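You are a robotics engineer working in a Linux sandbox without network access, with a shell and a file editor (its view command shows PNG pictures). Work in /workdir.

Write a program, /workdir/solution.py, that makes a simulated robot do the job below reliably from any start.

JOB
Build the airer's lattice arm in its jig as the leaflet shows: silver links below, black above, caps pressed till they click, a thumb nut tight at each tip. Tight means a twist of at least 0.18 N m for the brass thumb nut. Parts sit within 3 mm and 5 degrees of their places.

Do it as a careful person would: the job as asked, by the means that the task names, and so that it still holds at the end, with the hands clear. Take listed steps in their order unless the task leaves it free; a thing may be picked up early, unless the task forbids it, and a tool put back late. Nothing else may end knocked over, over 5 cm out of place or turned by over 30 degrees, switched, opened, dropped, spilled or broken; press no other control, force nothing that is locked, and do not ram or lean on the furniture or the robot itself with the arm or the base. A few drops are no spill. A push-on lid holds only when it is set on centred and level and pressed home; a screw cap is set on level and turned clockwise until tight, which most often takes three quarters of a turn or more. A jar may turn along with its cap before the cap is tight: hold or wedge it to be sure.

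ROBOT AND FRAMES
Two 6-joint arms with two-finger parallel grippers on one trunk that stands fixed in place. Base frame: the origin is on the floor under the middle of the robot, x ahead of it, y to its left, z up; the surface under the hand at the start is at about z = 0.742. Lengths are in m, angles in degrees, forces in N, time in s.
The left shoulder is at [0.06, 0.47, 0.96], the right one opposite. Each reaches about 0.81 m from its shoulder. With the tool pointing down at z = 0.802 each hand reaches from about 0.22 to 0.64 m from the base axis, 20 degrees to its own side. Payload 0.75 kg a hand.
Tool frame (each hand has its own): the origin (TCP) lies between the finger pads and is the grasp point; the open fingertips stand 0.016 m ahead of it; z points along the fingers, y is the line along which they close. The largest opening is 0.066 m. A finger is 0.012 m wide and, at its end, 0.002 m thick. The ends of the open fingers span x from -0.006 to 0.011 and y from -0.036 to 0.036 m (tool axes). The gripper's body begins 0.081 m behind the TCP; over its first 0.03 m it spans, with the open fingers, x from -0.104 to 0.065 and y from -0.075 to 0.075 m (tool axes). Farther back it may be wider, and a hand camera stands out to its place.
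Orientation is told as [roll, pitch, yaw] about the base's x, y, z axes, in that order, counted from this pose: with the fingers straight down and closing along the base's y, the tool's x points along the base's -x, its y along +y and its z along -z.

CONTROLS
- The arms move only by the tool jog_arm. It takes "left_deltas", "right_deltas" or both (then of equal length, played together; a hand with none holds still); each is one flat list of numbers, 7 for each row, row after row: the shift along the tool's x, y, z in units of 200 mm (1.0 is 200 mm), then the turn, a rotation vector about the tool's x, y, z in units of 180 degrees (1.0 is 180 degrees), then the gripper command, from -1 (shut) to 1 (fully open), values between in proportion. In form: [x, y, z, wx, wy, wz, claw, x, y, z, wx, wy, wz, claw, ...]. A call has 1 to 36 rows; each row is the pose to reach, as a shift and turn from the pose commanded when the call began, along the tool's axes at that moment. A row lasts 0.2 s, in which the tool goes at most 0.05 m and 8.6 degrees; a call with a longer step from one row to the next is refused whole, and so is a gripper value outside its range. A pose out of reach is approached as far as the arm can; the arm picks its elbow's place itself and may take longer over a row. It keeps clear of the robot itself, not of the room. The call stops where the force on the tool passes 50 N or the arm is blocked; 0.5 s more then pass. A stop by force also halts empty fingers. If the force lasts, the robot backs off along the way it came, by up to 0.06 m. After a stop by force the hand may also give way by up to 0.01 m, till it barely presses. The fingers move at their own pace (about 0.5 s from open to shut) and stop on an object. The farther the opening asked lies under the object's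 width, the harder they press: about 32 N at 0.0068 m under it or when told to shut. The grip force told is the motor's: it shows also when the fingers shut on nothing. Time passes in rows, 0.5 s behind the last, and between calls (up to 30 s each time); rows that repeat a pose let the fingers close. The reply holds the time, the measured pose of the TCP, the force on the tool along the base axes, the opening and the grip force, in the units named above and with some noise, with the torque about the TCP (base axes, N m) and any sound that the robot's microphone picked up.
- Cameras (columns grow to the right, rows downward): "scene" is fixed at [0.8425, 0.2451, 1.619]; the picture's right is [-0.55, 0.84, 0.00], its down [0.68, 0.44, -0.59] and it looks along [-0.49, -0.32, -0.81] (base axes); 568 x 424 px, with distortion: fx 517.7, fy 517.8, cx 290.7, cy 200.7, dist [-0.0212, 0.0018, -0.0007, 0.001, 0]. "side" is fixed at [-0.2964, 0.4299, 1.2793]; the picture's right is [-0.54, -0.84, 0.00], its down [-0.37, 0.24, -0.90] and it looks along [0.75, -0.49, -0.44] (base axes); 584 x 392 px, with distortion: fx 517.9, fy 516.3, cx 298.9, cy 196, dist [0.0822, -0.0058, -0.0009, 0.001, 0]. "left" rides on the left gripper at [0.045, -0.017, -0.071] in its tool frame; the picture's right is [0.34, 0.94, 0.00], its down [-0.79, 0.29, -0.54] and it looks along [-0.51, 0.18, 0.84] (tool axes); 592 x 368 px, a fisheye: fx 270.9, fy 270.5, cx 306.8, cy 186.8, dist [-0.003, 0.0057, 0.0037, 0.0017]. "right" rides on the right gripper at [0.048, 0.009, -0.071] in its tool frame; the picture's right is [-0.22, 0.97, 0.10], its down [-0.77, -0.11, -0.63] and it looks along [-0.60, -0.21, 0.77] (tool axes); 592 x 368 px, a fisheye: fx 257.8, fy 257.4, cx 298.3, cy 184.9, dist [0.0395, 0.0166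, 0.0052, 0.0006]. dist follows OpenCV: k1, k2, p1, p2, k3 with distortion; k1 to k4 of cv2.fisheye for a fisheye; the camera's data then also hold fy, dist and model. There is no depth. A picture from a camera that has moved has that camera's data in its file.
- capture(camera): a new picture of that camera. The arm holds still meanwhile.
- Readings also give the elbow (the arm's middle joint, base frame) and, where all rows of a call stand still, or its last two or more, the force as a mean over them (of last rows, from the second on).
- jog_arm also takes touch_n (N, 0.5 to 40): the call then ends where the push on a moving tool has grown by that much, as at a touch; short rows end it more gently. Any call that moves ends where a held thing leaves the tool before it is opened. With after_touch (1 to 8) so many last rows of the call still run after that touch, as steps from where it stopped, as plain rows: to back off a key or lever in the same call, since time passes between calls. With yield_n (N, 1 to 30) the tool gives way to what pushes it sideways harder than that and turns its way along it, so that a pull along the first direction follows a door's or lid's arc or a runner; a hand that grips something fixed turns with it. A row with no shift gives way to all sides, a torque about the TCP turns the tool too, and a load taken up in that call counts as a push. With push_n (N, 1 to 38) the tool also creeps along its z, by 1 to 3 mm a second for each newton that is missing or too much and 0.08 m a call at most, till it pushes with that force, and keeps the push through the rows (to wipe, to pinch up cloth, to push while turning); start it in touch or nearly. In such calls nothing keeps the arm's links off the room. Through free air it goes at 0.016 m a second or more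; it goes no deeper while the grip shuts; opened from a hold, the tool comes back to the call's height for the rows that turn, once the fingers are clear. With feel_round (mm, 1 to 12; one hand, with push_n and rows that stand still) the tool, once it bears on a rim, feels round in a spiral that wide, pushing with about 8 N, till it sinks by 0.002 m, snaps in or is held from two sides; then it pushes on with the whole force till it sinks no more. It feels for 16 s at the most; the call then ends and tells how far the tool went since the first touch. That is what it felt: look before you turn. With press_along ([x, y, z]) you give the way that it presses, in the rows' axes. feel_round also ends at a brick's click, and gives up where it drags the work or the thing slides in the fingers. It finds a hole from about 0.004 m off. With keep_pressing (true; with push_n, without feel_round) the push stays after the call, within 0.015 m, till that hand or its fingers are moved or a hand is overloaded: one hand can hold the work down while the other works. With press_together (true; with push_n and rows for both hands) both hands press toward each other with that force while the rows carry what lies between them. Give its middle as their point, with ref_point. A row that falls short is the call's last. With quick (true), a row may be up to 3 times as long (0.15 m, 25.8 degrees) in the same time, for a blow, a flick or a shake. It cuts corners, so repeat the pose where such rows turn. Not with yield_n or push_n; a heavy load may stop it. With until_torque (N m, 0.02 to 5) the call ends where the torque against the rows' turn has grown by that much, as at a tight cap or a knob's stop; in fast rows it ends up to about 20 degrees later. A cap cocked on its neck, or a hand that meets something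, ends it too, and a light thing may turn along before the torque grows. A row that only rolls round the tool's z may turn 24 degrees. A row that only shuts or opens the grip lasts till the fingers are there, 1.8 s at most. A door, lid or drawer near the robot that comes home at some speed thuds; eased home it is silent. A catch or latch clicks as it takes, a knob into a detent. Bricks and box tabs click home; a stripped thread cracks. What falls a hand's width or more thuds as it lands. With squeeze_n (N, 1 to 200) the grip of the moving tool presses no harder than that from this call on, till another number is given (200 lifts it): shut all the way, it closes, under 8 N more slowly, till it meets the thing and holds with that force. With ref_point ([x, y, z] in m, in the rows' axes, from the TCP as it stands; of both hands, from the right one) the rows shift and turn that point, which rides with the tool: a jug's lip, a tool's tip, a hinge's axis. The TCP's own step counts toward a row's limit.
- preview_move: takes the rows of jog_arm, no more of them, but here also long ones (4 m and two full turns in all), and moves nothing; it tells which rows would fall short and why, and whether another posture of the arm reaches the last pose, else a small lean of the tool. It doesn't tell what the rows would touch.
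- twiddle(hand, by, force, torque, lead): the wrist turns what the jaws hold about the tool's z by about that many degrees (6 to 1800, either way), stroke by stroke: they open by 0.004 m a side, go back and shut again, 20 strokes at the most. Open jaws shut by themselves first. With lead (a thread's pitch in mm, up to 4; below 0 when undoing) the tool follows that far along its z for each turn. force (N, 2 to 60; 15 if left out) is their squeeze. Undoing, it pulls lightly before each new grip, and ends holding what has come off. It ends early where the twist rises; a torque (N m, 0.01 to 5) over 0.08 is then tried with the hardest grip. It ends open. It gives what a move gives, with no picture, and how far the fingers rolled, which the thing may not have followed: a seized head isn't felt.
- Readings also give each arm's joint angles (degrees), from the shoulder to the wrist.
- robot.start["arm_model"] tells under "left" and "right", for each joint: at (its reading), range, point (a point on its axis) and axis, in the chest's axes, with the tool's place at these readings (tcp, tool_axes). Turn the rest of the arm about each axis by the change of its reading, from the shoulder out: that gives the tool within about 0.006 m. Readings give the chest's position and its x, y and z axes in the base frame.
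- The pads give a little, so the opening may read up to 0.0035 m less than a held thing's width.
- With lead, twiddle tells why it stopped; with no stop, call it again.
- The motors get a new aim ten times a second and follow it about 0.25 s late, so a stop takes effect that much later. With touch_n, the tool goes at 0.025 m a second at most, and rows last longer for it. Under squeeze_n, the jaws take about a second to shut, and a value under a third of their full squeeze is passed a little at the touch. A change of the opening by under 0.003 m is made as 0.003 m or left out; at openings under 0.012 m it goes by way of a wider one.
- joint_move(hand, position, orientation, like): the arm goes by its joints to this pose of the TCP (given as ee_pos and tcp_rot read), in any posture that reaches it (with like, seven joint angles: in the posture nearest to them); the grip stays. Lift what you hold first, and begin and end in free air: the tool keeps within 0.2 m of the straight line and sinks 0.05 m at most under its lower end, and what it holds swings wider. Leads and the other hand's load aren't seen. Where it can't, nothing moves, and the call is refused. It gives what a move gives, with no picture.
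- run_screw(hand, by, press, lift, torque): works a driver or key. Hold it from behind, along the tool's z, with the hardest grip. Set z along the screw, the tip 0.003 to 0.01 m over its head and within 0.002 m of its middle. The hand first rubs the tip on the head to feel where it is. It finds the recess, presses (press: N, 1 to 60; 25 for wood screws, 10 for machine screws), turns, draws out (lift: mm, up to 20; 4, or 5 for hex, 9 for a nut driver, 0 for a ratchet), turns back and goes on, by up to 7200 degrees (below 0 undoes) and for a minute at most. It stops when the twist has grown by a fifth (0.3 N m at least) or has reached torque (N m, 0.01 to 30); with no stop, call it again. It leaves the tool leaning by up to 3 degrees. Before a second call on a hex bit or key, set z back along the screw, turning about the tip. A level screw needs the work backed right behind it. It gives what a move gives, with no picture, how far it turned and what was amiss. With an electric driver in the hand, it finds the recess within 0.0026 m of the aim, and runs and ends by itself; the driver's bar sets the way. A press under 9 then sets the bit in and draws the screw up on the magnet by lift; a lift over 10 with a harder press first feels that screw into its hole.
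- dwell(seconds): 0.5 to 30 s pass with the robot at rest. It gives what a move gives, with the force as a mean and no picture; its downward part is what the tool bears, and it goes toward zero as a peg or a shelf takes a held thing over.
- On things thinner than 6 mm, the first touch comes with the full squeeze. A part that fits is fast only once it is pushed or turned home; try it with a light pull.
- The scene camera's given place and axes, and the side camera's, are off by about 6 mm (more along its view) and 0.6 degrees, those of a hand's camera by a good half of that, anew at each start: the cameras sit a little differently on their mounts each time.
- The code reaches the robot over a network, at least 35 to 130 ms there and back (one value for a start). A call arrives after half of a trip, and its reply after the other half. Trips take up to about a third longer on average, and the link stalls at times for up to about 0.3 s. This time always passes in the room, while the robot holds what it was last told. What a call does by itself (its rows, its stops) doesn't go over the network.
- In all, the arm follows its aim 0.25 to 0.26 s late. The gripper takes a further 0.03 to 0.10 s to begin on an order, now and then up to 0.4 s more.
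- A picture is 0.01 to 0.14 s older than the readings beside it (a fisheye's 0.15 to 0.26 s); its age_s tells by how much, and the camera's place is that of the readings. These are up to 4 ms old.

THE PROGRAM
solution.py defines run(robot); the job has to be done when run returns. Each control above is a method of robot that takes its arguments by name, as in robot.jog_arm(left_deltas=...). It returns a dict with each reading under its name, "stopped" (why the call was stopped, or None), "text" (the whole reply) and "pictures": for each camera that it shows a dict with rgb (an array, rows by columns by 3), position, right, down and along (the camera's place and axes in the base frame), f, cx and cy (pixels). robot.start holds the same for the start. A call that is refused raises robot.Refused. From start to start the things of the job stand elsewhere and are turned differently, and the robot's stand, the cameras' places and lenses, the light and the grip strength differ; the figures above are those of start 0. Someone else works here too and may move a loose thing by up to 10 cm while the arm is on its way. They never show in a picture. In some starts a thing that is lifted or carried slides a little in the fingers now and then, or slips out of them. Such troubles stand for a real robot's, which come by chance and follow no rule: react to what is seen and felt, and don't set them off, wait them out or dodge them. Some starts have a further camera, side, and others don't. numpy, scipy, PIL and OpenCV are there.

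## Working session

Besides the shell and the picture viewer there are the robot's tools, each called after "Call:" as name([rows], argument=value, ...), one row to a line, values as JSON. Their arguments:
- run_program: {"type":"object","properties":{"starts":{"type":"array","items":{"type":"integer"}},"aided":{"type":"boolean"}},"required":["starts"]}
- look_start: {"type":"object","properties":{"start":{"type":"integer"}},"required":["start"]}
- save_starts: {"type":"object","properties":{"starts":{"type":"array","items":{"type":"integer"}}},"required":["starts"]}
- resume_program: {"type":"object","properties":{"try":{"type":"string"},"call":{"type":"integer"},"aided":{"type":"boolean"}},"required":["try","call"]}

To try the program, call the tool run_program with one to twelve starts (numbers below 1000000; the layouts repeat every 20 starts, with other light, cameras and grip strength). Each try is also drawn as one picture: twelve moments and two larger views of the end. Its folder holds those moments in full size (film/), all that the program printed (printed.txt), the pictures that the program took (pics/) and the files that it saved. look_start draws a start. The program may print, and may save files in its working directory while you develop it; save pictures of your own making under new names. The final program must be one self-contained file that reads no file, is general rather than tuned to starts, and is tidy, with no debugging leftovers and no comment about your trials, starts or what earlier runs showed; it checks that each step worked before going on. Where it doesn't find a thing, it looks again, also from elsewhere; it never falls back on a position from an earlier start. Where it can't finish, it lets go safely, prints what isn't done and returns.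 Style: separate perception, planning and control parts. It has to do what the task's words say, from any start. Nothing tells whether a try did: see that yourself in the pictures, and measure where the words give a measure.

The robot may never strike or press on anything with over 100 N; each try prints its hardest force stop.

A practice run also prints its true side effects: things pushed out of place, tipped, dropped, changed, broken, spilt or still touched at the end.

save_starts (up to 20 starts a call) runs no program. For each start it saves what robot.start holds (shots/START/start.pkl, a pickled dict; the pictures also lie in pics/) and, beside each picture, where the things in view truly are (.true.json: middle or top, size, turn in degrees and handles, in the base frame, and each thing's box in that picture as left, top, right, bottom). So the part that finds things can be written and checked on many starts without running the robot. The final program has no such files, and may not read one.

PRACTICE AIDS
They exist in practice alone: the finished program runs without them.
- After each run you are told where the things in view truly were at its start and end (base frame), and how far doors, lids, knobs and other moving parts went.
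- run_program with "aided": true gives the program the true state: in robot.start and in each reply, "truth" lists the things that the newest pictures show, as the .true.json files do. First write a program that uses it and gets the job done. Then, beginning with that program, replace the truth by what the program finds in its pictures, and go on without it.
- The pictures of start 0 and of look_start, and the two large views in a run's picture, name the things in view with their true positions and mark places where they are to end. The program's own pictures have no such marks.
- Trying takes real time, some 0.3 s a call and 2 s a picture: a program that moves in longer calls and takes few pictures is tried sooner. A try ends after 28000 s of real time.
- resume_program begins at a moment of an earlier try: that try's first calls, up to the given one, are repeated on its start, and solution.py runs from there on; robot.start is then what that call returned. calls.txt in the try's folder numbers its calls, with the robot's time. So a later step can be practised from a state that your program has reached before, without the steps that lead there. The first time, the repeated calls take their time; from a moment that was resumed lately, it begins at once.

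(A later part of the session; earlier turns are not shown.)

```bash
cd /workdir && ls && wc -l src/*.py
```

```text
calib.pkl
dev.py
e1.py
e2.py
e3.py
e4.py
e5.py
e6.py
e7.py
explib.py
mont.py
pics
rec.py
runs
shots
solution.py
src
start0
t1.py
t2.py
t3.py
t4.py
t5.py
t6.py
t7.py
up.py
v
  117 src/00_head.py
   45 src/10_edges.py
  305 src/12_shapes.py
  159 src/20_vision.py
  241 src/22_calib.py
   14 src/30_plan.py
  174 src/40_control.py
 1055 total
```

```bash
cd /workdir && cat src/00_head.py src/10_edges.py src/12_shapes.py
```

```text
"""Builds the airer's lattice arm in its jig with two hands.

The leaflet's order is kept: long and short silver links, long and short black
links, eight caps, two thumb nuts.  Every grasp and every fit is guided by the
camera of the hand that does it, since the arms' own readings are too coarse.

Parts of this file: geometry, shapes of the things, perception, planning,
control, and the job itself.  Lengths are in metres and angles in radians.
"""
import itertools

import cv2
import numpy as np
from scipy.spatial.transform import Rotation

MM = 0.001
DEG = np.pi / 180
UP = np.array([0.0, 0.0, 1.0])
SIDES = ("left", "right")


class Failed(Exception):
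    """A step did not work; the text says why."""


# =============================================================================
# Geometry
# =============================================================================

def rot_y(angle):
    c, s = np.cos(angle), np.sin(angle)
    return np.array([[c, 0, s], [0, 1, 0], [-s, 0, c]])


def rot_z(angle):
    c, s = np.cos(angle), np.sin(angle)
    return np.array([[c, -s, 0], [s, c, 0], [0, 0, 1]])


def rot(vector):
    return cv2.Rodrigues(np.array(vector, float))[0]


def rotvec(matrix):
    return Rotation.from_matrix(matrix).as_rotvec()


def norm(vectors):
    return np.linalg.norm(vectors, axis=-1)


def unit(vectors):
    return vectors / np.maximum(norm(vectors), 1e-12)[..., None]


def wrap(angle, period=2 * np.pi):
    return (angle + period / 2) % period - period / 2


def grid(*axes):
    """All combinations of the values on the axes, one a row."""
    return np.stack(np.meshgrid(*axes, indexing="ij"), -1).reshape(-1, len(axes))


def segment_distance(points, a, b):
    """Distance of points from the segments a-b; the arguments broadcast."""
    span = b - a
    along = np.sum((points - a) * span, -1) / np.maximum(np.sum(span * span, -1), 1e-12)
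    return norm(points - a - np.clip(along, 0, 1)[..., None] * span)


class Pose:
    """A rigid motion: position p and axes R."""

    def __init__(self, p=(0, 0, 0), R=None):
        self.p = np.array(p, float)
        self.R = np.eye(3) if R is None else R

    def __matmul__(self, other):
        return Pose(self.p + self.R @ other.p, self.R @ other.R)

    def __call__(self, points):
        return np.asarray(points, float) @ self.R.T + self.p

    def inverse(self):
        return Pose(-self.R.T @ self.p, self.R.T)

    def shifted(self, shift):
        return Pose(self.p + shift, self.R)

    def raised(self, height):
        return self.shifted(height * UP)

    def nudged(self, step):
        """Shifted by step[:3] and turned by step[3:6], both in the outer frame."""
        return Pose(self.p + step[:3], rot(step[3:6]) @ self.R)

    def step_to(self, other):
        return np.r_[other.p - self.p, rotvec(other.R @ self.R.T)]

    @property
    def yaw(self):
        return np.arctan2(self.R[1, 0], self.R[0, 0])

    @property
    def tilt(self):
        return np.arccos(np.clip(self.R[2, 2], -1, 1))


def jacobian(function, x, steps):
    """The function's value at x and its derivatives, one a column."""
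    value = function(x)
    columns = [(function(x + step * axis) - value) / step
               for step, axis in zip(steps, np.eye(len(x)))]
    return value, np.stack(columns, -1)


# =============================================================================
# Shapes of the things
# =============================================================================

# The qualities of a colour (see qualities()).  An edge's contrast tells which of
# them are higher inside the outline than outside.
LIGHT, BLUE, RED, BRASS, GREY = np.eye(5)


class Edges:
    """Points on outlines, with the direction along and out of each, and its contrast."""

    def __init__(self, points, along, outward, contrast):
        self.points = np.asarray(points, float)
        self.along = np.broadcast_to(np.asarray(along, float), self.points.shape)
        self.outward = np.broadcast_to(np.asarray(outward, float), self.points.shape)
        self.contrast = np.broadcast_to(contrast, (len(self.points), len(LIGHT)))

    def __len__(self):
        return len(self.points)

    def __getitem__(self, chosen):
        return Edges(self.points[chosen], self.along[chosen], self.outward[chosen], self.contrast[chosen])

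    def placed(self, pose, scale=1.0):
        return Edges(pose(self.points * scale), self.along @ pose.R.T, self.outward @ pose.R.T, self.contrast)

    @staticmethod
    def join(parts):
        return Edges(*(np.concatenate([getattr(part, name) for part in parts])
                       for name in ("points", "along", "outward", "contrast")))

    @staticmethod
    def line(a, b, outward, contrast, count):
        a, b = np.asarray(a, float), np.asarray(b, float)
        shares = (np.arange(count)[:, None] + 0.5) / count
        return Edges(a + shares * (b - a), unit(b - a), outward, contrast)

    @staticmethod
    def arc(centre, radius, contrast, count, first=0.0, sweep=2 * np.pi):
        angle = first + sweep * (np.arange(count) + 0.5) / count
        radial = np.c_[np.cos(angle), np.sin(angle), np.zeros(count)]
        return Edges(np.asarray(centre) + radius * radial, np.cross(UP, radial), radial, contrast)


class Prism:
    """An upright solid: all within radius of the segment a-b, from low to high."""

    def __init__(self, a, b, radius, low, high):
        self.a, self.b = np.array(a[:2], float), np.array(b[:2], float)
        self.radius, self.low, self.high = radius, low, high

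    def hides(self, points, eye, margin):
        """Whether the solid, grown by margin, lies between the points and the eye."""
        rise = np.maximum(eye[2] - points[:, 2], 1e-6)
        enter = np.maximum((self.low - margin - points[:, 2]) / rise, 0)
        leave = (self.high + margin - points[:, 2]) / rise
        shares = np.linspace(enter, leave, 7)[..., None]
        path = points[:, :2] + shares * (eye[:2] - points[:, :2])
        return (leave > enter) & (segment_distance(path, self.a, self.b).min(0) < self.radius + margin)

    def rim(self, contrast, spacing=2 * MM):
        """The outline of the top face."""
        a, b = np.r_[self.a, self.high], np.r_[self.b, self.high]
        count = int(np.pi * self.radius / spacing) + 2
        if norm(b - a) == 0:
            return Edges.arc(a, self.radius, contrast, 2 * count)
        side = np.cross(UP, unit(b - a))
        first = np.arctan2(side[1], side[0])
        return Edges.join(
            [Edges.arc(a, self.radius, contrast, count, first, np.pi),
             Edges.arc(b, self.radius, contrast, count, first + np.pi, np.pi)]
            + [Edges.line(a + self.radius * out, b + self.radius * out, out, contrast,
                          int(norm(b - a) / spacing / 1.5)) for out in (side, -side)])

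    def silhouette(self, eye, contrast, spacing=2 * MM):
        """The outline as it is seen from the eye."""
        rim = self.rim(contrast, spacing)
        facing = np.sum(rim.outward * (eye - rim.points), -1) > 0
        top = rim[facing != (eye[2] > self.high)]
        foot = rim[facing != (eye[2] < self.low)].placed(Pose((0, 0, self.low - self.high)))
        return Edges.join([top, foot] + self.flanks(eye, contrast, spacing))

    def flanks(self, eye, contrast, spacing=2 * MM):
        """The two upright lines that bound a cylinder as it is seen from the eye."""
        toward = eye[:2] - self.a
        if norm(self.b - self.a) > 0 or norm(toward) < 2 * self.radius:
            return []
        slant = norm(toward) / norm(eye - np.r_[self.a, self.high])
        lines = []
        for sign in (1, -1):
            angle = np.arctan2(toward[1], toward[0]) + sign * np.arccos(self.radius / norm(toward))
            out = rot_z(angle)[:, 0]
            foot = np.r_[self.a, 0] + self.radius * out
            lines.append(Edges.line(foot + self.low * UP, foot + self.high * UP, out, contrast,
                                    int((self.high - self.low) * slant / spacing) + 1))
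        return lines


def cylinder(centre, radius, low, high):
    return Prism(centre, centre, radius, low, high)


# The kit's sizes are given at scale 1; its true scale is measured with the jig.
PITCH = 75 * MM
SPLAY = 40 * DEG

# Crossings of the lattice as (across, along), link by link in the leaflet's
# order.  A short link's second crossing is a tip of the arm.
SILVER_SEATS = [((-1, 0), (0, -1), (1, -2)), ((-1, 2), (0, 1), (1, 0)), ((-1, -2), (0, -3)), ((1, 2), (0, 3))]
BLACK_SEATS = [((-1, 0), (0, 1), (1, 2)), ((-1, -2), (0, -1), (1, 0)), ((-1, 2), (0, 3)), ((1, -2), (0, -3))]
TIPS = [(0, 3), (0, -3)]
PIVOTS = [crossing for seat in SILVER_SEATS for crossing in seat if crossing not in TIPS]


def node(crossing):
    """Where a crossing lies in the jig's frame."""
    return PITCH * np.array([crossing[0] * np.sin(SPLAY), crossing[1] * np.cos(SPLAY), 0])


def spans(seats):
    return [(node(a), node(b)) for seat in seats for a, b in zip(seat, seat[1:])]


class JigShape:
    """The blue plate.  Its frame has x away from the robot and y along the arm."""

    name = "jig"
    half = np.array([68.9, 195.15, 0]) * MM
    foot = -4.05 * MM
    socket_top = 12.9 * MM
    stripe_top = 1.26 * MM

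    def __init__(self):
        sockets = [node(crossing) for crossing in PIVOTS + TIPS]
        self.posts = [cylinder((a + b) / 2, 3.6 * MM, 0, 16.8 * MM) for a, b in spans(BLACK_SEATS)]
        self.solids = [cylinder(centre, 9.35 * MM, 0, self.socket_top) for centre in sockets] + self.posts
        self.stripes = [Prism(a, b, 4.11 * MM, 0, self.stripe_top) for a, b in spans(SILVER_SEATS)]
        self.marks = [Edges.arc(centre + self.socket_top * UP, 6.1 * MM, -LIGHT, 16) for centre in sockets]
        for a, b in spans(SILVER_SEATS):
            inset, side = 11 * MM * unit(b - a), np.cross(UP, unit(b - a))
            for out in (side, -side):
                shift = 4.11 * MM * out + self.stripe_top * UP
                self.marks.append(Edges.line(a + inset + shift, b - inset + shift, out, -BLUE, 12))

    def edges(self, eye):
        corners = self.half * [(1, 1, 0), (-1, 1, 0), (-1, -1, 0), (1, -1, 0), (1, 1, 0)]
        lines = []
        for a, b in zip(corners, corners[1:]):
            out = unit(a + b)
            drop = self.foot * UP * (out @ (eye - a) > 0)
            lines.append(Edges.line(a + drop, b + drop, out, BLUE, int(norm(b - a) / (4 * MM))))
        return Edges.join(lines + self.marks)


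class LinkShape:
    """A flat link along x, with its underside at z = 0."""

    radius = 7.85 * MM

    def __init__(self, name, joints):
        self.name = name
        self.joints = PITCH * np.outer(np.arange(joints) - (joints - 1) / 2, [1, 0, 0])
        self.body = Prism(self.joints[0], self.joints[-1], self.radius, 0, self.height)
        self.solids = [self.body]


class SilverLink(LinkShape):
    """A link with pins above and their heads below; a short one has its brass stud at +x."""

    height = 3.1 * MM
    washer_top = 4.2 * MM
    pin_top = 18.6 * MM
    stud_top = 21.2 * MM
    foot = -5.2 * MM

    def __init__(self, name, joints):
        super().__init__(name, joints)
        self.has_stud = joints == 2
        tops = [self.pin_top, self.stud_top] if self.has_stud else [self.pin_top] * joints
        self.pins = [cylinder(joint, 3.1 * MM, self.washer_top, top) for joint, top in zip(self.joints, tops)]
        self.solids += self.pins

    def edges(self, eye):
        return self.body.rim(GREY + 0.4 * LIGHT, 1.5 * MM)


class BlackLink(LinkShape):
    height = 4.1 * MM
    hole = 3.8 * MM
    foot = 0.0
    has_stud = False

    def edges(self, eye):
        contrast = 0.7 * (GREY - LIGHT)
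        holes = Edges.join([Edges.arc(joint + self.height * UP, self.hole, -contrast, 16) for joint in self.joints])
        near_rims = holes[np.sum(holes.outward * (eye - holes.points), -1) > 0]
        return Edges.join([self.body.silhouette(eye, contrast, 1.5 * MM), near_rims])


class RoundShape:
    """A cap or nut, standing on z = 0 as it is fitted."""

    foot = 0.0
    has_stud = False
    joints = np.zeros((1, 3))

    def __init__(self):
        self.body = cylinder((0, 0), self.radius, 0, self.height)
        self.solids = [self.body]


class CapShape(RoundShape):
    name = "cap"
    radius = 7.45 * MM
    height = 12.8 * MM

    def edges(self, eye):
        return self.body.silhouette(eye, RED, 1.2 * MM)


class NutShape(RoundShape):
    name = "thumb nut"
    radius = 12.2 * MM
    height = 11.9 * MM
    hole = 3.1 * MM

    def edges(self, eye):
        return Edges.join([self.body.silhouette(eye, BRASS, 1.5 * MM),
                           Edges.arc(self.height * UP, self.hole, -LIGHT, 24)])


JIG, CAP, NUT = JigShape(), CapShape(), NutShape()
LONG_SILVER, SHORT_SILVER = SilverLink("long silver link", 3), SilverLink("short silver link", 2)
LONG_BLACK, SHORT_BLACK = BlackLink("long black link", 3), BlackLink("short black link", 2)


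class Fingers:
    """The fingers in the tool's frame, from points (x, distance behind the pad, z) in mm."""

    END = 15.6 * MM
    FRONT, BACK = 8.35 * MM, -1.4 * MM
    BLADE = [(8.4, 0, 15.6), (8.4, 2.2, 15.6), (-1.4, 0, 15.6), (-1.4, 2.2, 15.6), (16, 3.5, -22),
             (16, 18, -22), (-31, 8, -68), (-31, 35, -68), (10, 8, -68), (10, 35, -68)]
    KNUCKLE = [(16, 4, -22), (16, 22, -22), (21, 5, -32), (21, 24, -32), (20, 6, -44),
               (20, 30, -44), (12, 8, -68), (12, 40, -68), (0, 8, -68), (0, 40, -68)]

    @staticmethod
    def points(points, sign, opening):
        return (np.array(points) * MM + [0, opening / 2, 0]) * [1, sign, 1]

    @classmethod
    def edges(cls, opening):
        lines = []
        for sign in (1, -1):
            for a, b, out, count in (((8.35, 2.2, 15.6), (14.7, 15.3, -15.5), (1, sign, 0), 20),
                                     ((7.3, 0, 15.6), (-0.4, 0, 15.6), (0, -sign, 1), 12),
                                     ((-1.4, 0, 15.6), (-17.5, 4.4, -29.5), (0, -sign, 0), 25)):
                lines.append(Edges.line(*cls.points([a, b], sign, opening), out, -LIGHT, count))
        return Edges.join(lines)

    @classmethod
    def hulls(cls, opening):
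        for sign, corners in itertools.product((1, -1), (cls.BLADE, cls.KNUCKLE)):
            pairs = itertools.combinations(cls.points(corners, sign, opening), 2)
            yield np.concatenate([np.linspace(a, b, 6) for a, b in pairs])


class Thing:
    """A shape at a pose in the base frame, at the kit's scale."""

    def __init__(self, shape, pose, scale):
        self.shape, self.pose, self.scale = shape, pose, scale

    def point(self, local):
        return self.pose(np.asarray(local) * self.scale)

    def local(self, points):
        return self.pose.inverse()(points) / self.scale

    @property
    def middle(self):
        return self.point(self.shape.height / 2 * UP)

    def distance(self, points):
        """How far the points are from the thing's outline, seen from above."""
        a, b = self.point(self.shape.joints[[0, -1]] + self.shape.height / 2 * UP)[:, :2]
        return segment_distance(points[..., :2], a, b) - self.shape.radius * self.scale

    def hides(self, points, eye, margin):
        points, eye = self.local(points), self.local(eye)
        return np.any([solid.hides(points, eye, margin) for solid in self.shape.solids], 0)


class ArmModel:
    """An arm's nominal kinematics: waist, shoulder, elbow, forearm roll, wrist pitch and roll."""

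    def __init__(self, side, start):
        model = start["arm_model"][side]
        shoulder, elbow, wrist = np.array(model["point"])[[1, 3, 5]]
        self.side = side
        self.signs = np.array([-1, 1, 1, -1, 1, -1]) if side == "left" else np.ones(6)
        self.shoulder = start["chest position"] + shoulder
        self.upper, self.fore, self.hand = norm(np.diff([shoulder, elbow, wrist, model["tcp"]], axis=0))
        self.bend = np.arccos((elbow - shoulder)[2] / self.upper) - model["at"][1] * DEG

    def frames(self, q):
        """The tool's pose, and a point on each joint's axis and that axis."""
        waist = rot_z(q[0])
        elbow = self.shoulder + self.upper * (waist @ rot_y(q[1] + self.bend))[:, 2]
        fore = waist @ rot_y(q[1] + q[2]) @ rot_z(q[3])
        wrist = elbow + self.fore * fore[:, 2]
        tool = fore @ rot_y(q[4]) @ rot_z(q[5])
        points = [self.shoulder, self.shoulder, elbow, wrist, wrist, wrist]
        axes = [UP, waist[:, 1], waist[:, 1], fore[:, 2], fore[:, 1], tool[:, 2]]
        return Pose(wrist + self.hand * tool[:, 2], tool), points, axes

    def pose(self, q):
        return self.frames(q)[0]

    def rates(self, q, focus=(0, 0, 0)):
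        """Shift of a point of the tool, and the tool's turn, for a turn of each joint."""
        tool, points, axes = self.frames(q)
        return np.r_[np.cross(axes, tool(focus) - np.array(points)).T, np.array(axes).T]

    def joints(self, tool):
        """The joint angles for a pose; one that is out of reach gives a straight arm."""
        wrist = tool((0, 0, -self.hand)) - self.shoulder
        cosine = (wrist @ wrist - self.upper ** 2 - self.fore ** 2) / (2 * self.upper * self.fore)
        elbow = np.arccos(np.clip(cosine, -1, 1))
        waist = np.arctan2(wrist[1], wrist[0])
        shoulder = np.arctan2(norm(wrist[:2]), wrist[2]) - np.arctan2(
            self.fore * np.sin(elbow), self.upper + self.fore * np.cos(elbow))
        rest = (rot_z(waist) @ rot_y(shoulder + elbow)).T @ tool.R
        return np.array([waist, shoulder - self.bend, elbow + self.bend, np.arctan2(rest[1, 2], rest[0, 2]),
                         np.arccos(np.clip(rest[2, 2], -1, 1)), np.arctan2(rest[2, 1], -rest[2, 0])])

    def read_pose(self, reply):
        turn = Rotation.from_euler("xyz", reply[self.side + "_tcp_rot"], degrees=True).as_matrix()
        return Pose(reply[self.side + "_ee_pos"], turn @ rot_y(np.pi))

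    def read_joints(self, reply):
        """The told joint angles, made finer with the told pose."""
        q = np.delete(reply[self.side + "_joint angles"], 2) * DEG * self.signs
        weight = np.repeat([7.0, 1.0], 3)
        rates = weight[:, None] * self.rates(q)
        miss = weight * self.pose(q).step_to(self.read_pose(reply))
        return q + np.linalg.solve(rates.T @ rates + np.eye(6), rates.T @ miss)
```

```bash
cd /workdir && cat src/20_vision.py src/22_calib.py
```

```text
# =============================================================================
# Perception: pictures and the fitting of outlines
# =============================================================================

class Picture:
    """One picture, its lens and the place that the robot tells for the camera."""

    def __init__(self, data, white=(1, 1, 1)):
        self.focal = np.array([data["f"], data.get("fy", data["f"])])
        self.centre = np.array([data["cx"], data["cy"]])
        self.fisheye = data.get("model") == "fisheye"
        self.dist = np.array(data.get("dist", np.zeros(5)), float)
        u, _, vt = np.linalg.svd(np.c_[data["right"], data["down"], data["along"]])
        self.told = Pose(data["position"], u @ vt)
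        self.rgb = cv2.GaussianBlur(np.asarray(data["rgb"], np.float32), (0, 0), 0.7) / np.float32(white)
        self.usable = np.zeros(self.rgb.shape[:2], np.uint8)
        self.usable[3:-3, 3:-3] = 1
        if self.fisheye:
            self._cut_dark_corners()

    def _cut_dark_corners(self):
        rows, columns = np.indices(self.usable.shape)
        radius = np.hypot(columns - self.centre[0], rows - self.centre[1])
        lit = radius[self.rgb.max(2) > 20]
        if lit.size:
            self.usable[radius > np.percentile(lit, 99.9) - 5] = 0

    def project(self, points):
        """Pixels of points that are given in the camera's frame."""
        xy, z = points[..., :2], points[..., 2]
        if self.fisheye:
            off_axis = np.maximum(norm(xy), 1e-9)
            angle = np.arctan2(off_axis, z)
            bend = np.polyval(np.r_[self.dist[::-1], 1], np.minimum(angle, 1.5) ** 2)
            flat = xy * (angle * bend / off_axis)[..., None]
        else:
            k1, k2, p1, p2, k3 = self.dist
            flat = xy / np.maximum(z, 1e-3)[..., None]
            x, y = np.moveaxis(np.clip(flat, -1, 1), -1, 0)
            r2 = x * x + y * y
            flat = flat * (1 + r2 * (k1 + r2 * (k2 + r2 * k3)))[..., None] + np.stack(
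                [2 * p1 * x * y + p2 * (r2 + 2 * x * x), p1 * (r2 + 2 * y * y) + 2 * p2 * x * y], -1)
        return flat * self.focal + self.centre

    def rays(self, pixels):
        """Unit directions of pixels in the camera's frame."""
        flat = ((np.asarray(pixels, float) - self.centre) / self.focal).reshape(-1, 1, 2)
        undistort = cv2.fisheye.undistortPoints if self.fisheye else cv2.undistortPoints
        flat = undistort(flat, np.eye(3), self.dist)[:, 0]
        return unit(np.c_[flat, np.ones(len(flat))])

    def cover(self, points):
        """Marks what lies behind a convex body (camera frame) as hidden."""
        hull = cv2.convexHull(np.round(self.project(points)).astype(np.int32))
        cv2.fillConvexPoly(self.usable, hull, 0)
        cv2.polylines(self.usable, [hull], True, 0, 7)

    def shows(self, pixels):
        return sample(self.usable, pixels, cv2.INTER_NEAREST) > 0


def sample(image, pixels, mode=cv2.INTER_LINEAR):
    """The image's values at an array of pixels."""
    flat = np.clip(pixels, -9, 9999).reshape(-1, 2).astype(np.float32)
    count = len(flat)
    block = np.resize(flat, (count // 512 + 1, 512, 2))
    values = cv2.remap(image, block, None, mode, borderMode=cv2.BORDER_REPLICATE)
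    return values.reshape((-1,) + image.shape[2:])[:count].reshape(pixels.shape[:-1] + image.shape[2:])


def edge_pixels(picture, edges, points=None):
    """Pixels of edges (camera frame), and the directions there from inside to outside."""
    points = edges.points if points is None else points
    pixels = picture.project(points)
    along = unit(picture.project(points + 1e-4 * edges.along) - pixels)
    across = np.stack([along[..., 1], -along[..., 0]], -1)
    outward = picture.project(points + 1e-4 * edges.outward) - pixels
    return pixels, across * np.where(np.sum(across * outward, -1) < 0, -1, 1)[..., None]


def qualities(rgb):
    """How light, blue, red, brassy and grey colours are; only the first depends on the light."""
    r, g, b = np.moveaxis(np.log(rgb + 5), -1, 0)
    tint = r - 2 * g + b
    return np.stack([(r + g + b) / 3, b - r, tint, g - b, -np.hypot(b - r, tint)], -1)


def edge_support(picture, edges, points, width):
    """For each placing of the edges' points, the summed evidence in the picture."""
    pixels, across = edge_pixels(picture, edges, points)
    inside, outside = (qualities(sample(picture.rgb, pixels + k * across)) for k in (-width, width))
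    strength = np.sum((inside - outside) * edges.contrast, -1)
    return np.sum(np.tanh(strength / 0.4) * picture.shows(pixels), -1)


def measure_edges(picture, edges, reach):
    """Seeks each edge within reach (pixels): where it is, its normal, and whether found."""
    pixels, across = edge_pixels(picture, edges)
    offsets = np.arange(-reach - 3, reach + 3.01, 0.5)
    line = pixels[:, None] + offsets[:, None] * across[:, None]
    side = (across[:, ::-1] * [1, -1])[:, None]
    profile = sum(sample(picture.rgb, line + k * side) for k in (-1, 0, 1)) / 3
    looks = qualities(profile)
    strength = np.sum((looks[:, :-6] - looks[:, 6:]) * edges.contrast[:, None], -1)
    change = profile[:, :-6] - profile[:, 6:]
    offsets = offsets[3:-3]
    rows = np.arange(len(pixels))
    nearness = np.exp(-0.5 * (offsets / reach) ** 2) * (abs(offsets) <= reach)
    best = np.argmax(strength * nearness, 1)
    slope = np.sum((profile[:, 1:-5] - profile[:, 5:-1]) * unit(change[rows, best])[:, None], -1)
    close = abs(np.arange(len(offsets)) - best[:, None]) <= 2
    peak = np.argmax(np.where(close, slope, -np.inf), 1)
    before, top, after = (slope[rows, peak + k] for k in (-1, 0, 1))
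    fraction = np.clip(0.5 * (after - before) / np.maximum(2 * top - before - after, 1e-6), -1, 1)
    seen = pixels + (offsets[peak] + 0.5 * fraction)[:, None] * across
    found = (strength[rows, best] > 0.1) & (top > 4) & picture.shows(pixels) & picture.shows(seen)
    return seen, across, found


class Fit:
    """The parameters that lay a model's edges on the edges in pictures.

    model(x) lists (picture, edges in that camera's frame), and spread tells how
    far x may be from zero, as standard deviations or as a covariance.
    """

    EDGE_NOISE = 0.7

    def __init__(self, model, spread, reaches=(6, 3, 2), start=None):
        spread = np.asarray(spread, float)
        prior = np.diag(spread ** -2) if spread.ndim == 1 else np.linalg.inv(spread)
        self.x = np.zeros(len(prior)) if start is None else np.array(start, float)
        for reach in reaches:
            self._improve(model, prior, reach)

    def _improve(self, model, prior, reach):
        placed = model(self.x)
        seen, across, found = (np.concatenate(column) for column in
                               zip(*(measure_edges(picture, edges, reach) for picture, edges in placed)))

        def misses(x):
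            pixels = np.concatenate([picture.project(edges.points) for picture, edges in model(x)])
            return np.sum((pixels - seen) * across, -1)

        miss, slopes = jacobian(misses, self.x, np.full(len(self.x), 1e-5))
        step = np.zeros(len(self.x))
        for tolerance in np.geomspace(reach, max(0.5, reach / 5), 6):
            weight = found / (1 + ((miss + slopes @ step) / tolerance) ** 2) ** 2 / self.EDGE_NOISE ** 2
            self.information = (slopes.T * weight) @ slopes
            self.covariance = np.linalg.inv(self.information + prior)
            step = -self.covariance @ ((slopes.T * weight) @ miss + prior @ self.x)
        self.x = self.x + step
        self.miss = miss + slopes @ step
        self.agrees = found & (abs(self.miss) < 1.0)
        self.shown = np.concatenate([picture.shows(picture.project(edges.points)) for picture, edges in placed])
        self.count = int(self.agrees.sum())
        self.share = self.count / max(1, self.shown.sum())


# =============================================================================
# Perception: the jig, and where the hands and their cameras truly are
# =============================================================================

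class View:
    """A picture with the true pose of its camera and, for a hand's camera, of the tool."""

    def __init__(self, picture, camera, tool=None):
        self.picture, self.camera, self.tool = picture, camera, tool
        self.into = camera.inverse()

    def pixels(self, points):
        return self.picture.project(self.into(points))

    def shows(self, points):
        return self.picture.shows(self.pixels(points))

    def looks(self, points):
        return qualities(sample(self.picture.rgb, self.pixels(points)))

    def on_level(self, pixels, height):
        """Where the rays of pixels meet a level plane."""
        rays = self.picture.rays(pixels) @ self.camera.R.T
        return self.camera.p + rays * ((height - self.camera.p[2]) / np.minimum(rays[:, 2], -1e-3))[:, None]

    def edges_of(self, thing, others=()):
        """The thing's edges, in its own frame, that this view should show."""
        edges = thing.shape.edges(thing.local(self.camera.p))
        edges = edges[self.shows(thing.point(edges.points))]
        points = thing.point(edges.points)
        hidden = np.zeros(len(edges), bool)
        for other in [thing, *others]:
            if other.pose.tilt < 30 * DEG:
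                hidden |= other.hides(points, self.camera.p, -0.3 * MM if other is thing else 0.8 * MM)
        return edges[~hidden]


def best_nudge(view, edges, pivot, covariance, widths):
    """Seeks the shift and turn about the pivot that lays edges (base frame) best on the picture."""
    draws = np.random.default_rng(0)
    root = np.linalg.cholesky(covariance)
    seen = edges.placed(view.into)
    best = np.zeros((1, 6))
    for stage, width in enumerate(widths):
        count = 1200 if stage else 5000
        steps = np.resize(best, (count, 6)) + draws.normal(size=(count, 6)) @ root.T * 1.2 / 3.5 ** stage
        turns = Rotation.from_rotvec(steps[:, 3:]).as_matrix().transpose(0, 2, 1)
        points = view.into((edges.points - pivot) @ turns + pivot + steps[:, None, :3])
        best = steps[np.argsort(-edge_support(view.picture, seen, points, width))[:8]]
    return best[0]


def find_jig(views, level):
    """The jig's rough pose: the blue oblong with less blue all round it."""
    cell = 4 * MM
    xs, ys = np.arange(0.15, 0.8, cell), np.arange(-0.5, 0.5, cell)
    points = grid(xs, ys, [level]).reshape(len(xs), len(ys), 3)
    blue, seen = 0, 0
    for view in views:
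        looks, shown = view.looks(points) @ BLUE, view.shows(points)
        if shown.any():
            blue = blue + shown * np.clip((looks - np.percentile(looks[shown], 60) - 0.2) / 0.3, 0, 1)
            seen = seen + shown
    blue = np.float32(blue / np.maximum(seen, 1))
    offsets = grid(np.arange(-45, 46) * cell, np.arange(-65, 66) * cell, [0]).reshape(91, 131, 3)
    best, pose = 0.4, None
    for yaw in np.arange(-24, 25, 2) * DEG:
        beyond = np.max((abs(offsets @ rot_z(yaw)) - JIG.half)[..., :2], -1)
        inside, around = beyond < 0, (beyond > 0) & (beyond < 0.035)
        score = cv2.filter2D(blue, -1, np.float32(inside / inside.sum() - around / around.sum()))
        if score.max() > best:
            best, pose = score.max(), Pose(points.reshape(-1, 3)[score.argmax()], rot_z(yaw))
    return pose


class Calibration:
    """The jig's pose and scale and both arms' errors, fitted to all sightings of the jig.

    An arm's errors are the shift and tilt of its base, each joint's offset and
    gain, and the shift and tilt of its tool.
    """

    JIG_SPREAD = np.r_[0.02, 0.02, 0.012, 2 * DEG, 0.06]
    ARM_SPREAD = np.r_[[1 * MM] * 3, [0.25 * DEG] * 2, np.array([1, 0.6, 0.6, 3, 3, 3]) * DEG,
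                       [0.004] * 6, [0.6 * MM] * 3, [0.3 * DEG] * 2]
    SCATTER = np.diag(np.repeat([0.3 * MM, 0.08 * DEG], 3) ** 2)
    ERRORS = {"left": slice(5, 27), "right": slice(27, 49)}

    def __init__(self, arms, rough_jig):
        self.arms, self.rough_jig = arms, rough_jig
        self.mounts = {}
        self.sightings = []
        self.x = np.zeros(49)
        self.refit()

    def jig(self, x=None):
        x = self.x if x is None else x
        return Thing(JIG, self.rough_jig.nudged(np.r_[x[:3], 0, 0, x[3]]), 1 + x[4])

    def _errors(self, side, x):
        errors = (self.x if x is None else x)[self.ERRORS[side]]
        shoulder = Pose(self.arms[side].shoulder)
        base = shoulder.nudged(np.r_[errors[:5], 0]) @ shoulder.inverse()
        return base, errors[5:11], 1 + errors[11:17], Pose().nudged(np.r_[errors[17:], 0])

    def tool(self, side, joints, x=None):
        """The tool's true pose at these readings of the joints."""
        base, offsets, gains, flange = self._errors(side, x)
        return base @ self.arms[side].pose(joints * gains + offsets) @ flange

    def joints(self, side, tool):
        """The readings of the joints at which the tool truly has this pose."""
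        base, offsets, gains, flange = self._errors(side, None)
        return (self.arms[side].joints(base.inverse() @ tool @ flange.inverse()) - offsets) / gains

    def _in_jig(self, side, joints, seen):
        """The step from a camera pose in the jig's frame to the expected one, with its derivatives."""
        def miss(x):
            jig, camera = self.jig(x), self.tool(side, joints, x) @ self.mounts[side]
            return seen.step_to(Pose(jig.local(camera.p), jig.pose.R.T @ camera.R))
        return jacobian(miss, self.x, np.full(len(self.x), 1e-5))

    def expect(self, side, joints):
        """The camera's pose in the jig's frame, and the covariance of its error."""
        jig, camera = self.jig(), self.tool(side, joints) @ self.mounts[side]
        pose = Pose(jig.local(camera.p), jig.pose.R.T @ camera.R)
        slopes = self._in_jig(side, joints, pose)[1]
        return pose, slopes @ np.linalg.solve(self.information, slopes.T) + self.SCATTER

    def add(self, side, joints, seen, information):
        weight = np.linalg.solve(np.eye(6) + information @ self.SCATTER, information)
        self.sightings.append((side, joints, seen, weight))
        self._absorb(self.sightings[-1:])

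    def refit(self):
        """Takes all sightings in anew, starting from the present estimate."""
        self.information = np.diag(np.r_[self.JIG_SPREAD, self.ARM_SPREAD, self.ARM_SPREAD] ** -2.0)
        self.pull = np.zeros(len(self.x))
        self._absorb(self.sightings)

    def _absorb(self, sightings):
        for side, joints, seen, weight in sightings:
            miss, slopes = self._in_jig(side, joints, seen)
            self.information += slopes.T @ weight @ slopes
            self.pull += slopes.T @ weight @ (slopes @ self.x - miss)
        self.x = np.linalg.solve(self.information, self.pull)


class HandCamera:
    """Turns a hand camera's pictures into views, and calibrates itself on the way."""

    MOUNT_SPREAD = np.r_[2 * MM, 2 * MM, 5 * MM, [0.35 * DEG] * 3]
    FULL_OPENING = 0.066

    def __init__(self, side, start, calibration):
        self.side, self.calibration = side, calibration
        told = Picture(start["pictures"][side]).told
        self.told_mount = calibration.arms[side].read_pose(start).inverse() @ told
        calibration.mounts[side] = self.told_mount
        self.finger_pictures = []
        self.whites = []

    def view(self, data, joints, opening, things, held=None):
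        """held is the thing in the fingers, with its pose in the tool's frame."""
        if opening > self.FULL_OPENING - 0.5 * MM and len(self.finger_pictures) < 5:
            self.finger_pictures.append((Picture(data), Fingers.edges(opening)))
            self._fit_mount()
        mount = self.calibration.mounts[self.side]
        picture = Picture(data, np.median(self.whites, 0) if self.whites else (1, 1, 1))
        for hull in Fingers.hulls(opening):
            picture.cover(mount.inverse()(hull))
        if held:
            things = [*things, Thing(held.shape, self.calibration.tool(self.side, joints) @ held.pose, held.scale)]
        camera = self._sight_jig(picture, joints, things)
        self.saw_jig = camera is not None
        camera = camera or self.calibration.tool(self.side, joints) @ mount
        view = View(picture, camera, camera @ mount.inverse())
        if self.saw_jig and len(self.whites) < 6:
            self._note_white(View(Picture(data), camera), view)
        return view

    def _fit_mount(self):
        """Finds the camera's place on the hand from the outlines of the open fingers."""
        steps = np.arange(-7, 7.1) * MM
        shifts = grid(steps, steps, 2.2 * steps)
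        support = 0
        for picture, edges in self.finger_pictures[-3:]:
            seen = edges[::2].placed(self.told_mount.inverse())
            support = support + edge_support(picture, seen, seen.points - shifts[:, None], 3)

        def model(x):
            into = (self.told_mount @ Pose().nudged(x)).inverse()
            return [(picture, edges.placed(into)) for picture, edges in self.finger_pictures]

        fit = Fit(model, self.MOUNT_SPREAD, (4, 2), np.r_[shifts[np.argmax(support)], 0, 0, 0])
        self.calibration.mounts[self.side] = self.told_mount @ Pose().nudged(fit.x)
        self.calibration.refit()

    def _sight_jig(self, picture, joints, things):
        """The camera's pose by the jig's outlines, or None if too little of them shows."""
        jig = self.calibration.jig()
        expected, covariance = self.calibration.expect(self.side, joints)

        def in_base(pose):
            jig = self.calibration.jig()
            return Pose(jig.point(pose.p), jig.pose.R @ pose.R)

        def visible(step):
            return View(picture, in_base(expected.nudged(step))).edges_of(jig, things)

        step, stages = np.zeros(6), [(4, 2)]
        doubt = np.sqrt(np.trace(covariance[3:, 3:]) + np.trace(covariance[:3, :3]) / expected.p[2] ** 2)
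        if doubt > 0.8 * DEG and len(visible(step)) > 40:
            edges = visible(step)
            nudge = best_nudge(View(picture, expected), edges[::len(edges) // 120 + 1], expected.p,
                               covariance, (7, 4, 2))
            step, stages = -np.r_[rot(-nudge[3:]) @ nudge[:3], nudge[3:]], [(8, 5), (3, 2)]
        for reaches in stages:
            edges = visible(step)
            if len(edges) < 40:
                return None
            fit = Fit(lambda x: [(picture, edges.placed(expected.nudged(x).inverse()))], covariance, reaches, step)
            step = fit.x
        self.fit = fit
        if fit.share < 0.6 or step @ np.linalg.solve(covariance, step) > 60:
            return None
        unpulled = np.linalg.solve(fit.information + 1e-3 * np.linalg.inv(covariance),
                                   np.linalg.solve(fit.covariance, step))
        self.calibration.add(self.side, joints, expected.nudged(unpulled), fit.information)
        return in_base(expected.nudged(step))

    def _note_white(self, raw, view):
        """Notes the colour cast, which shows on the jig's white stripes."""
        points = np.concatenate([np.linspace(a, b, 11)[3:-3] for a, b in spans(SILVER_SEATS)])
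        points = self.calibration.jig().point(points + JIG.stripe_top * UP)
        colours = sample(raw.picture.rgb, raw.pixels(points))[view.shows(points)]
        colours = colours[colours.max(1) < 240]
        if len(colours) > 3:
            self.whites.append(np.median(colours / colours.mean(1, keepdims=True), 0))
```

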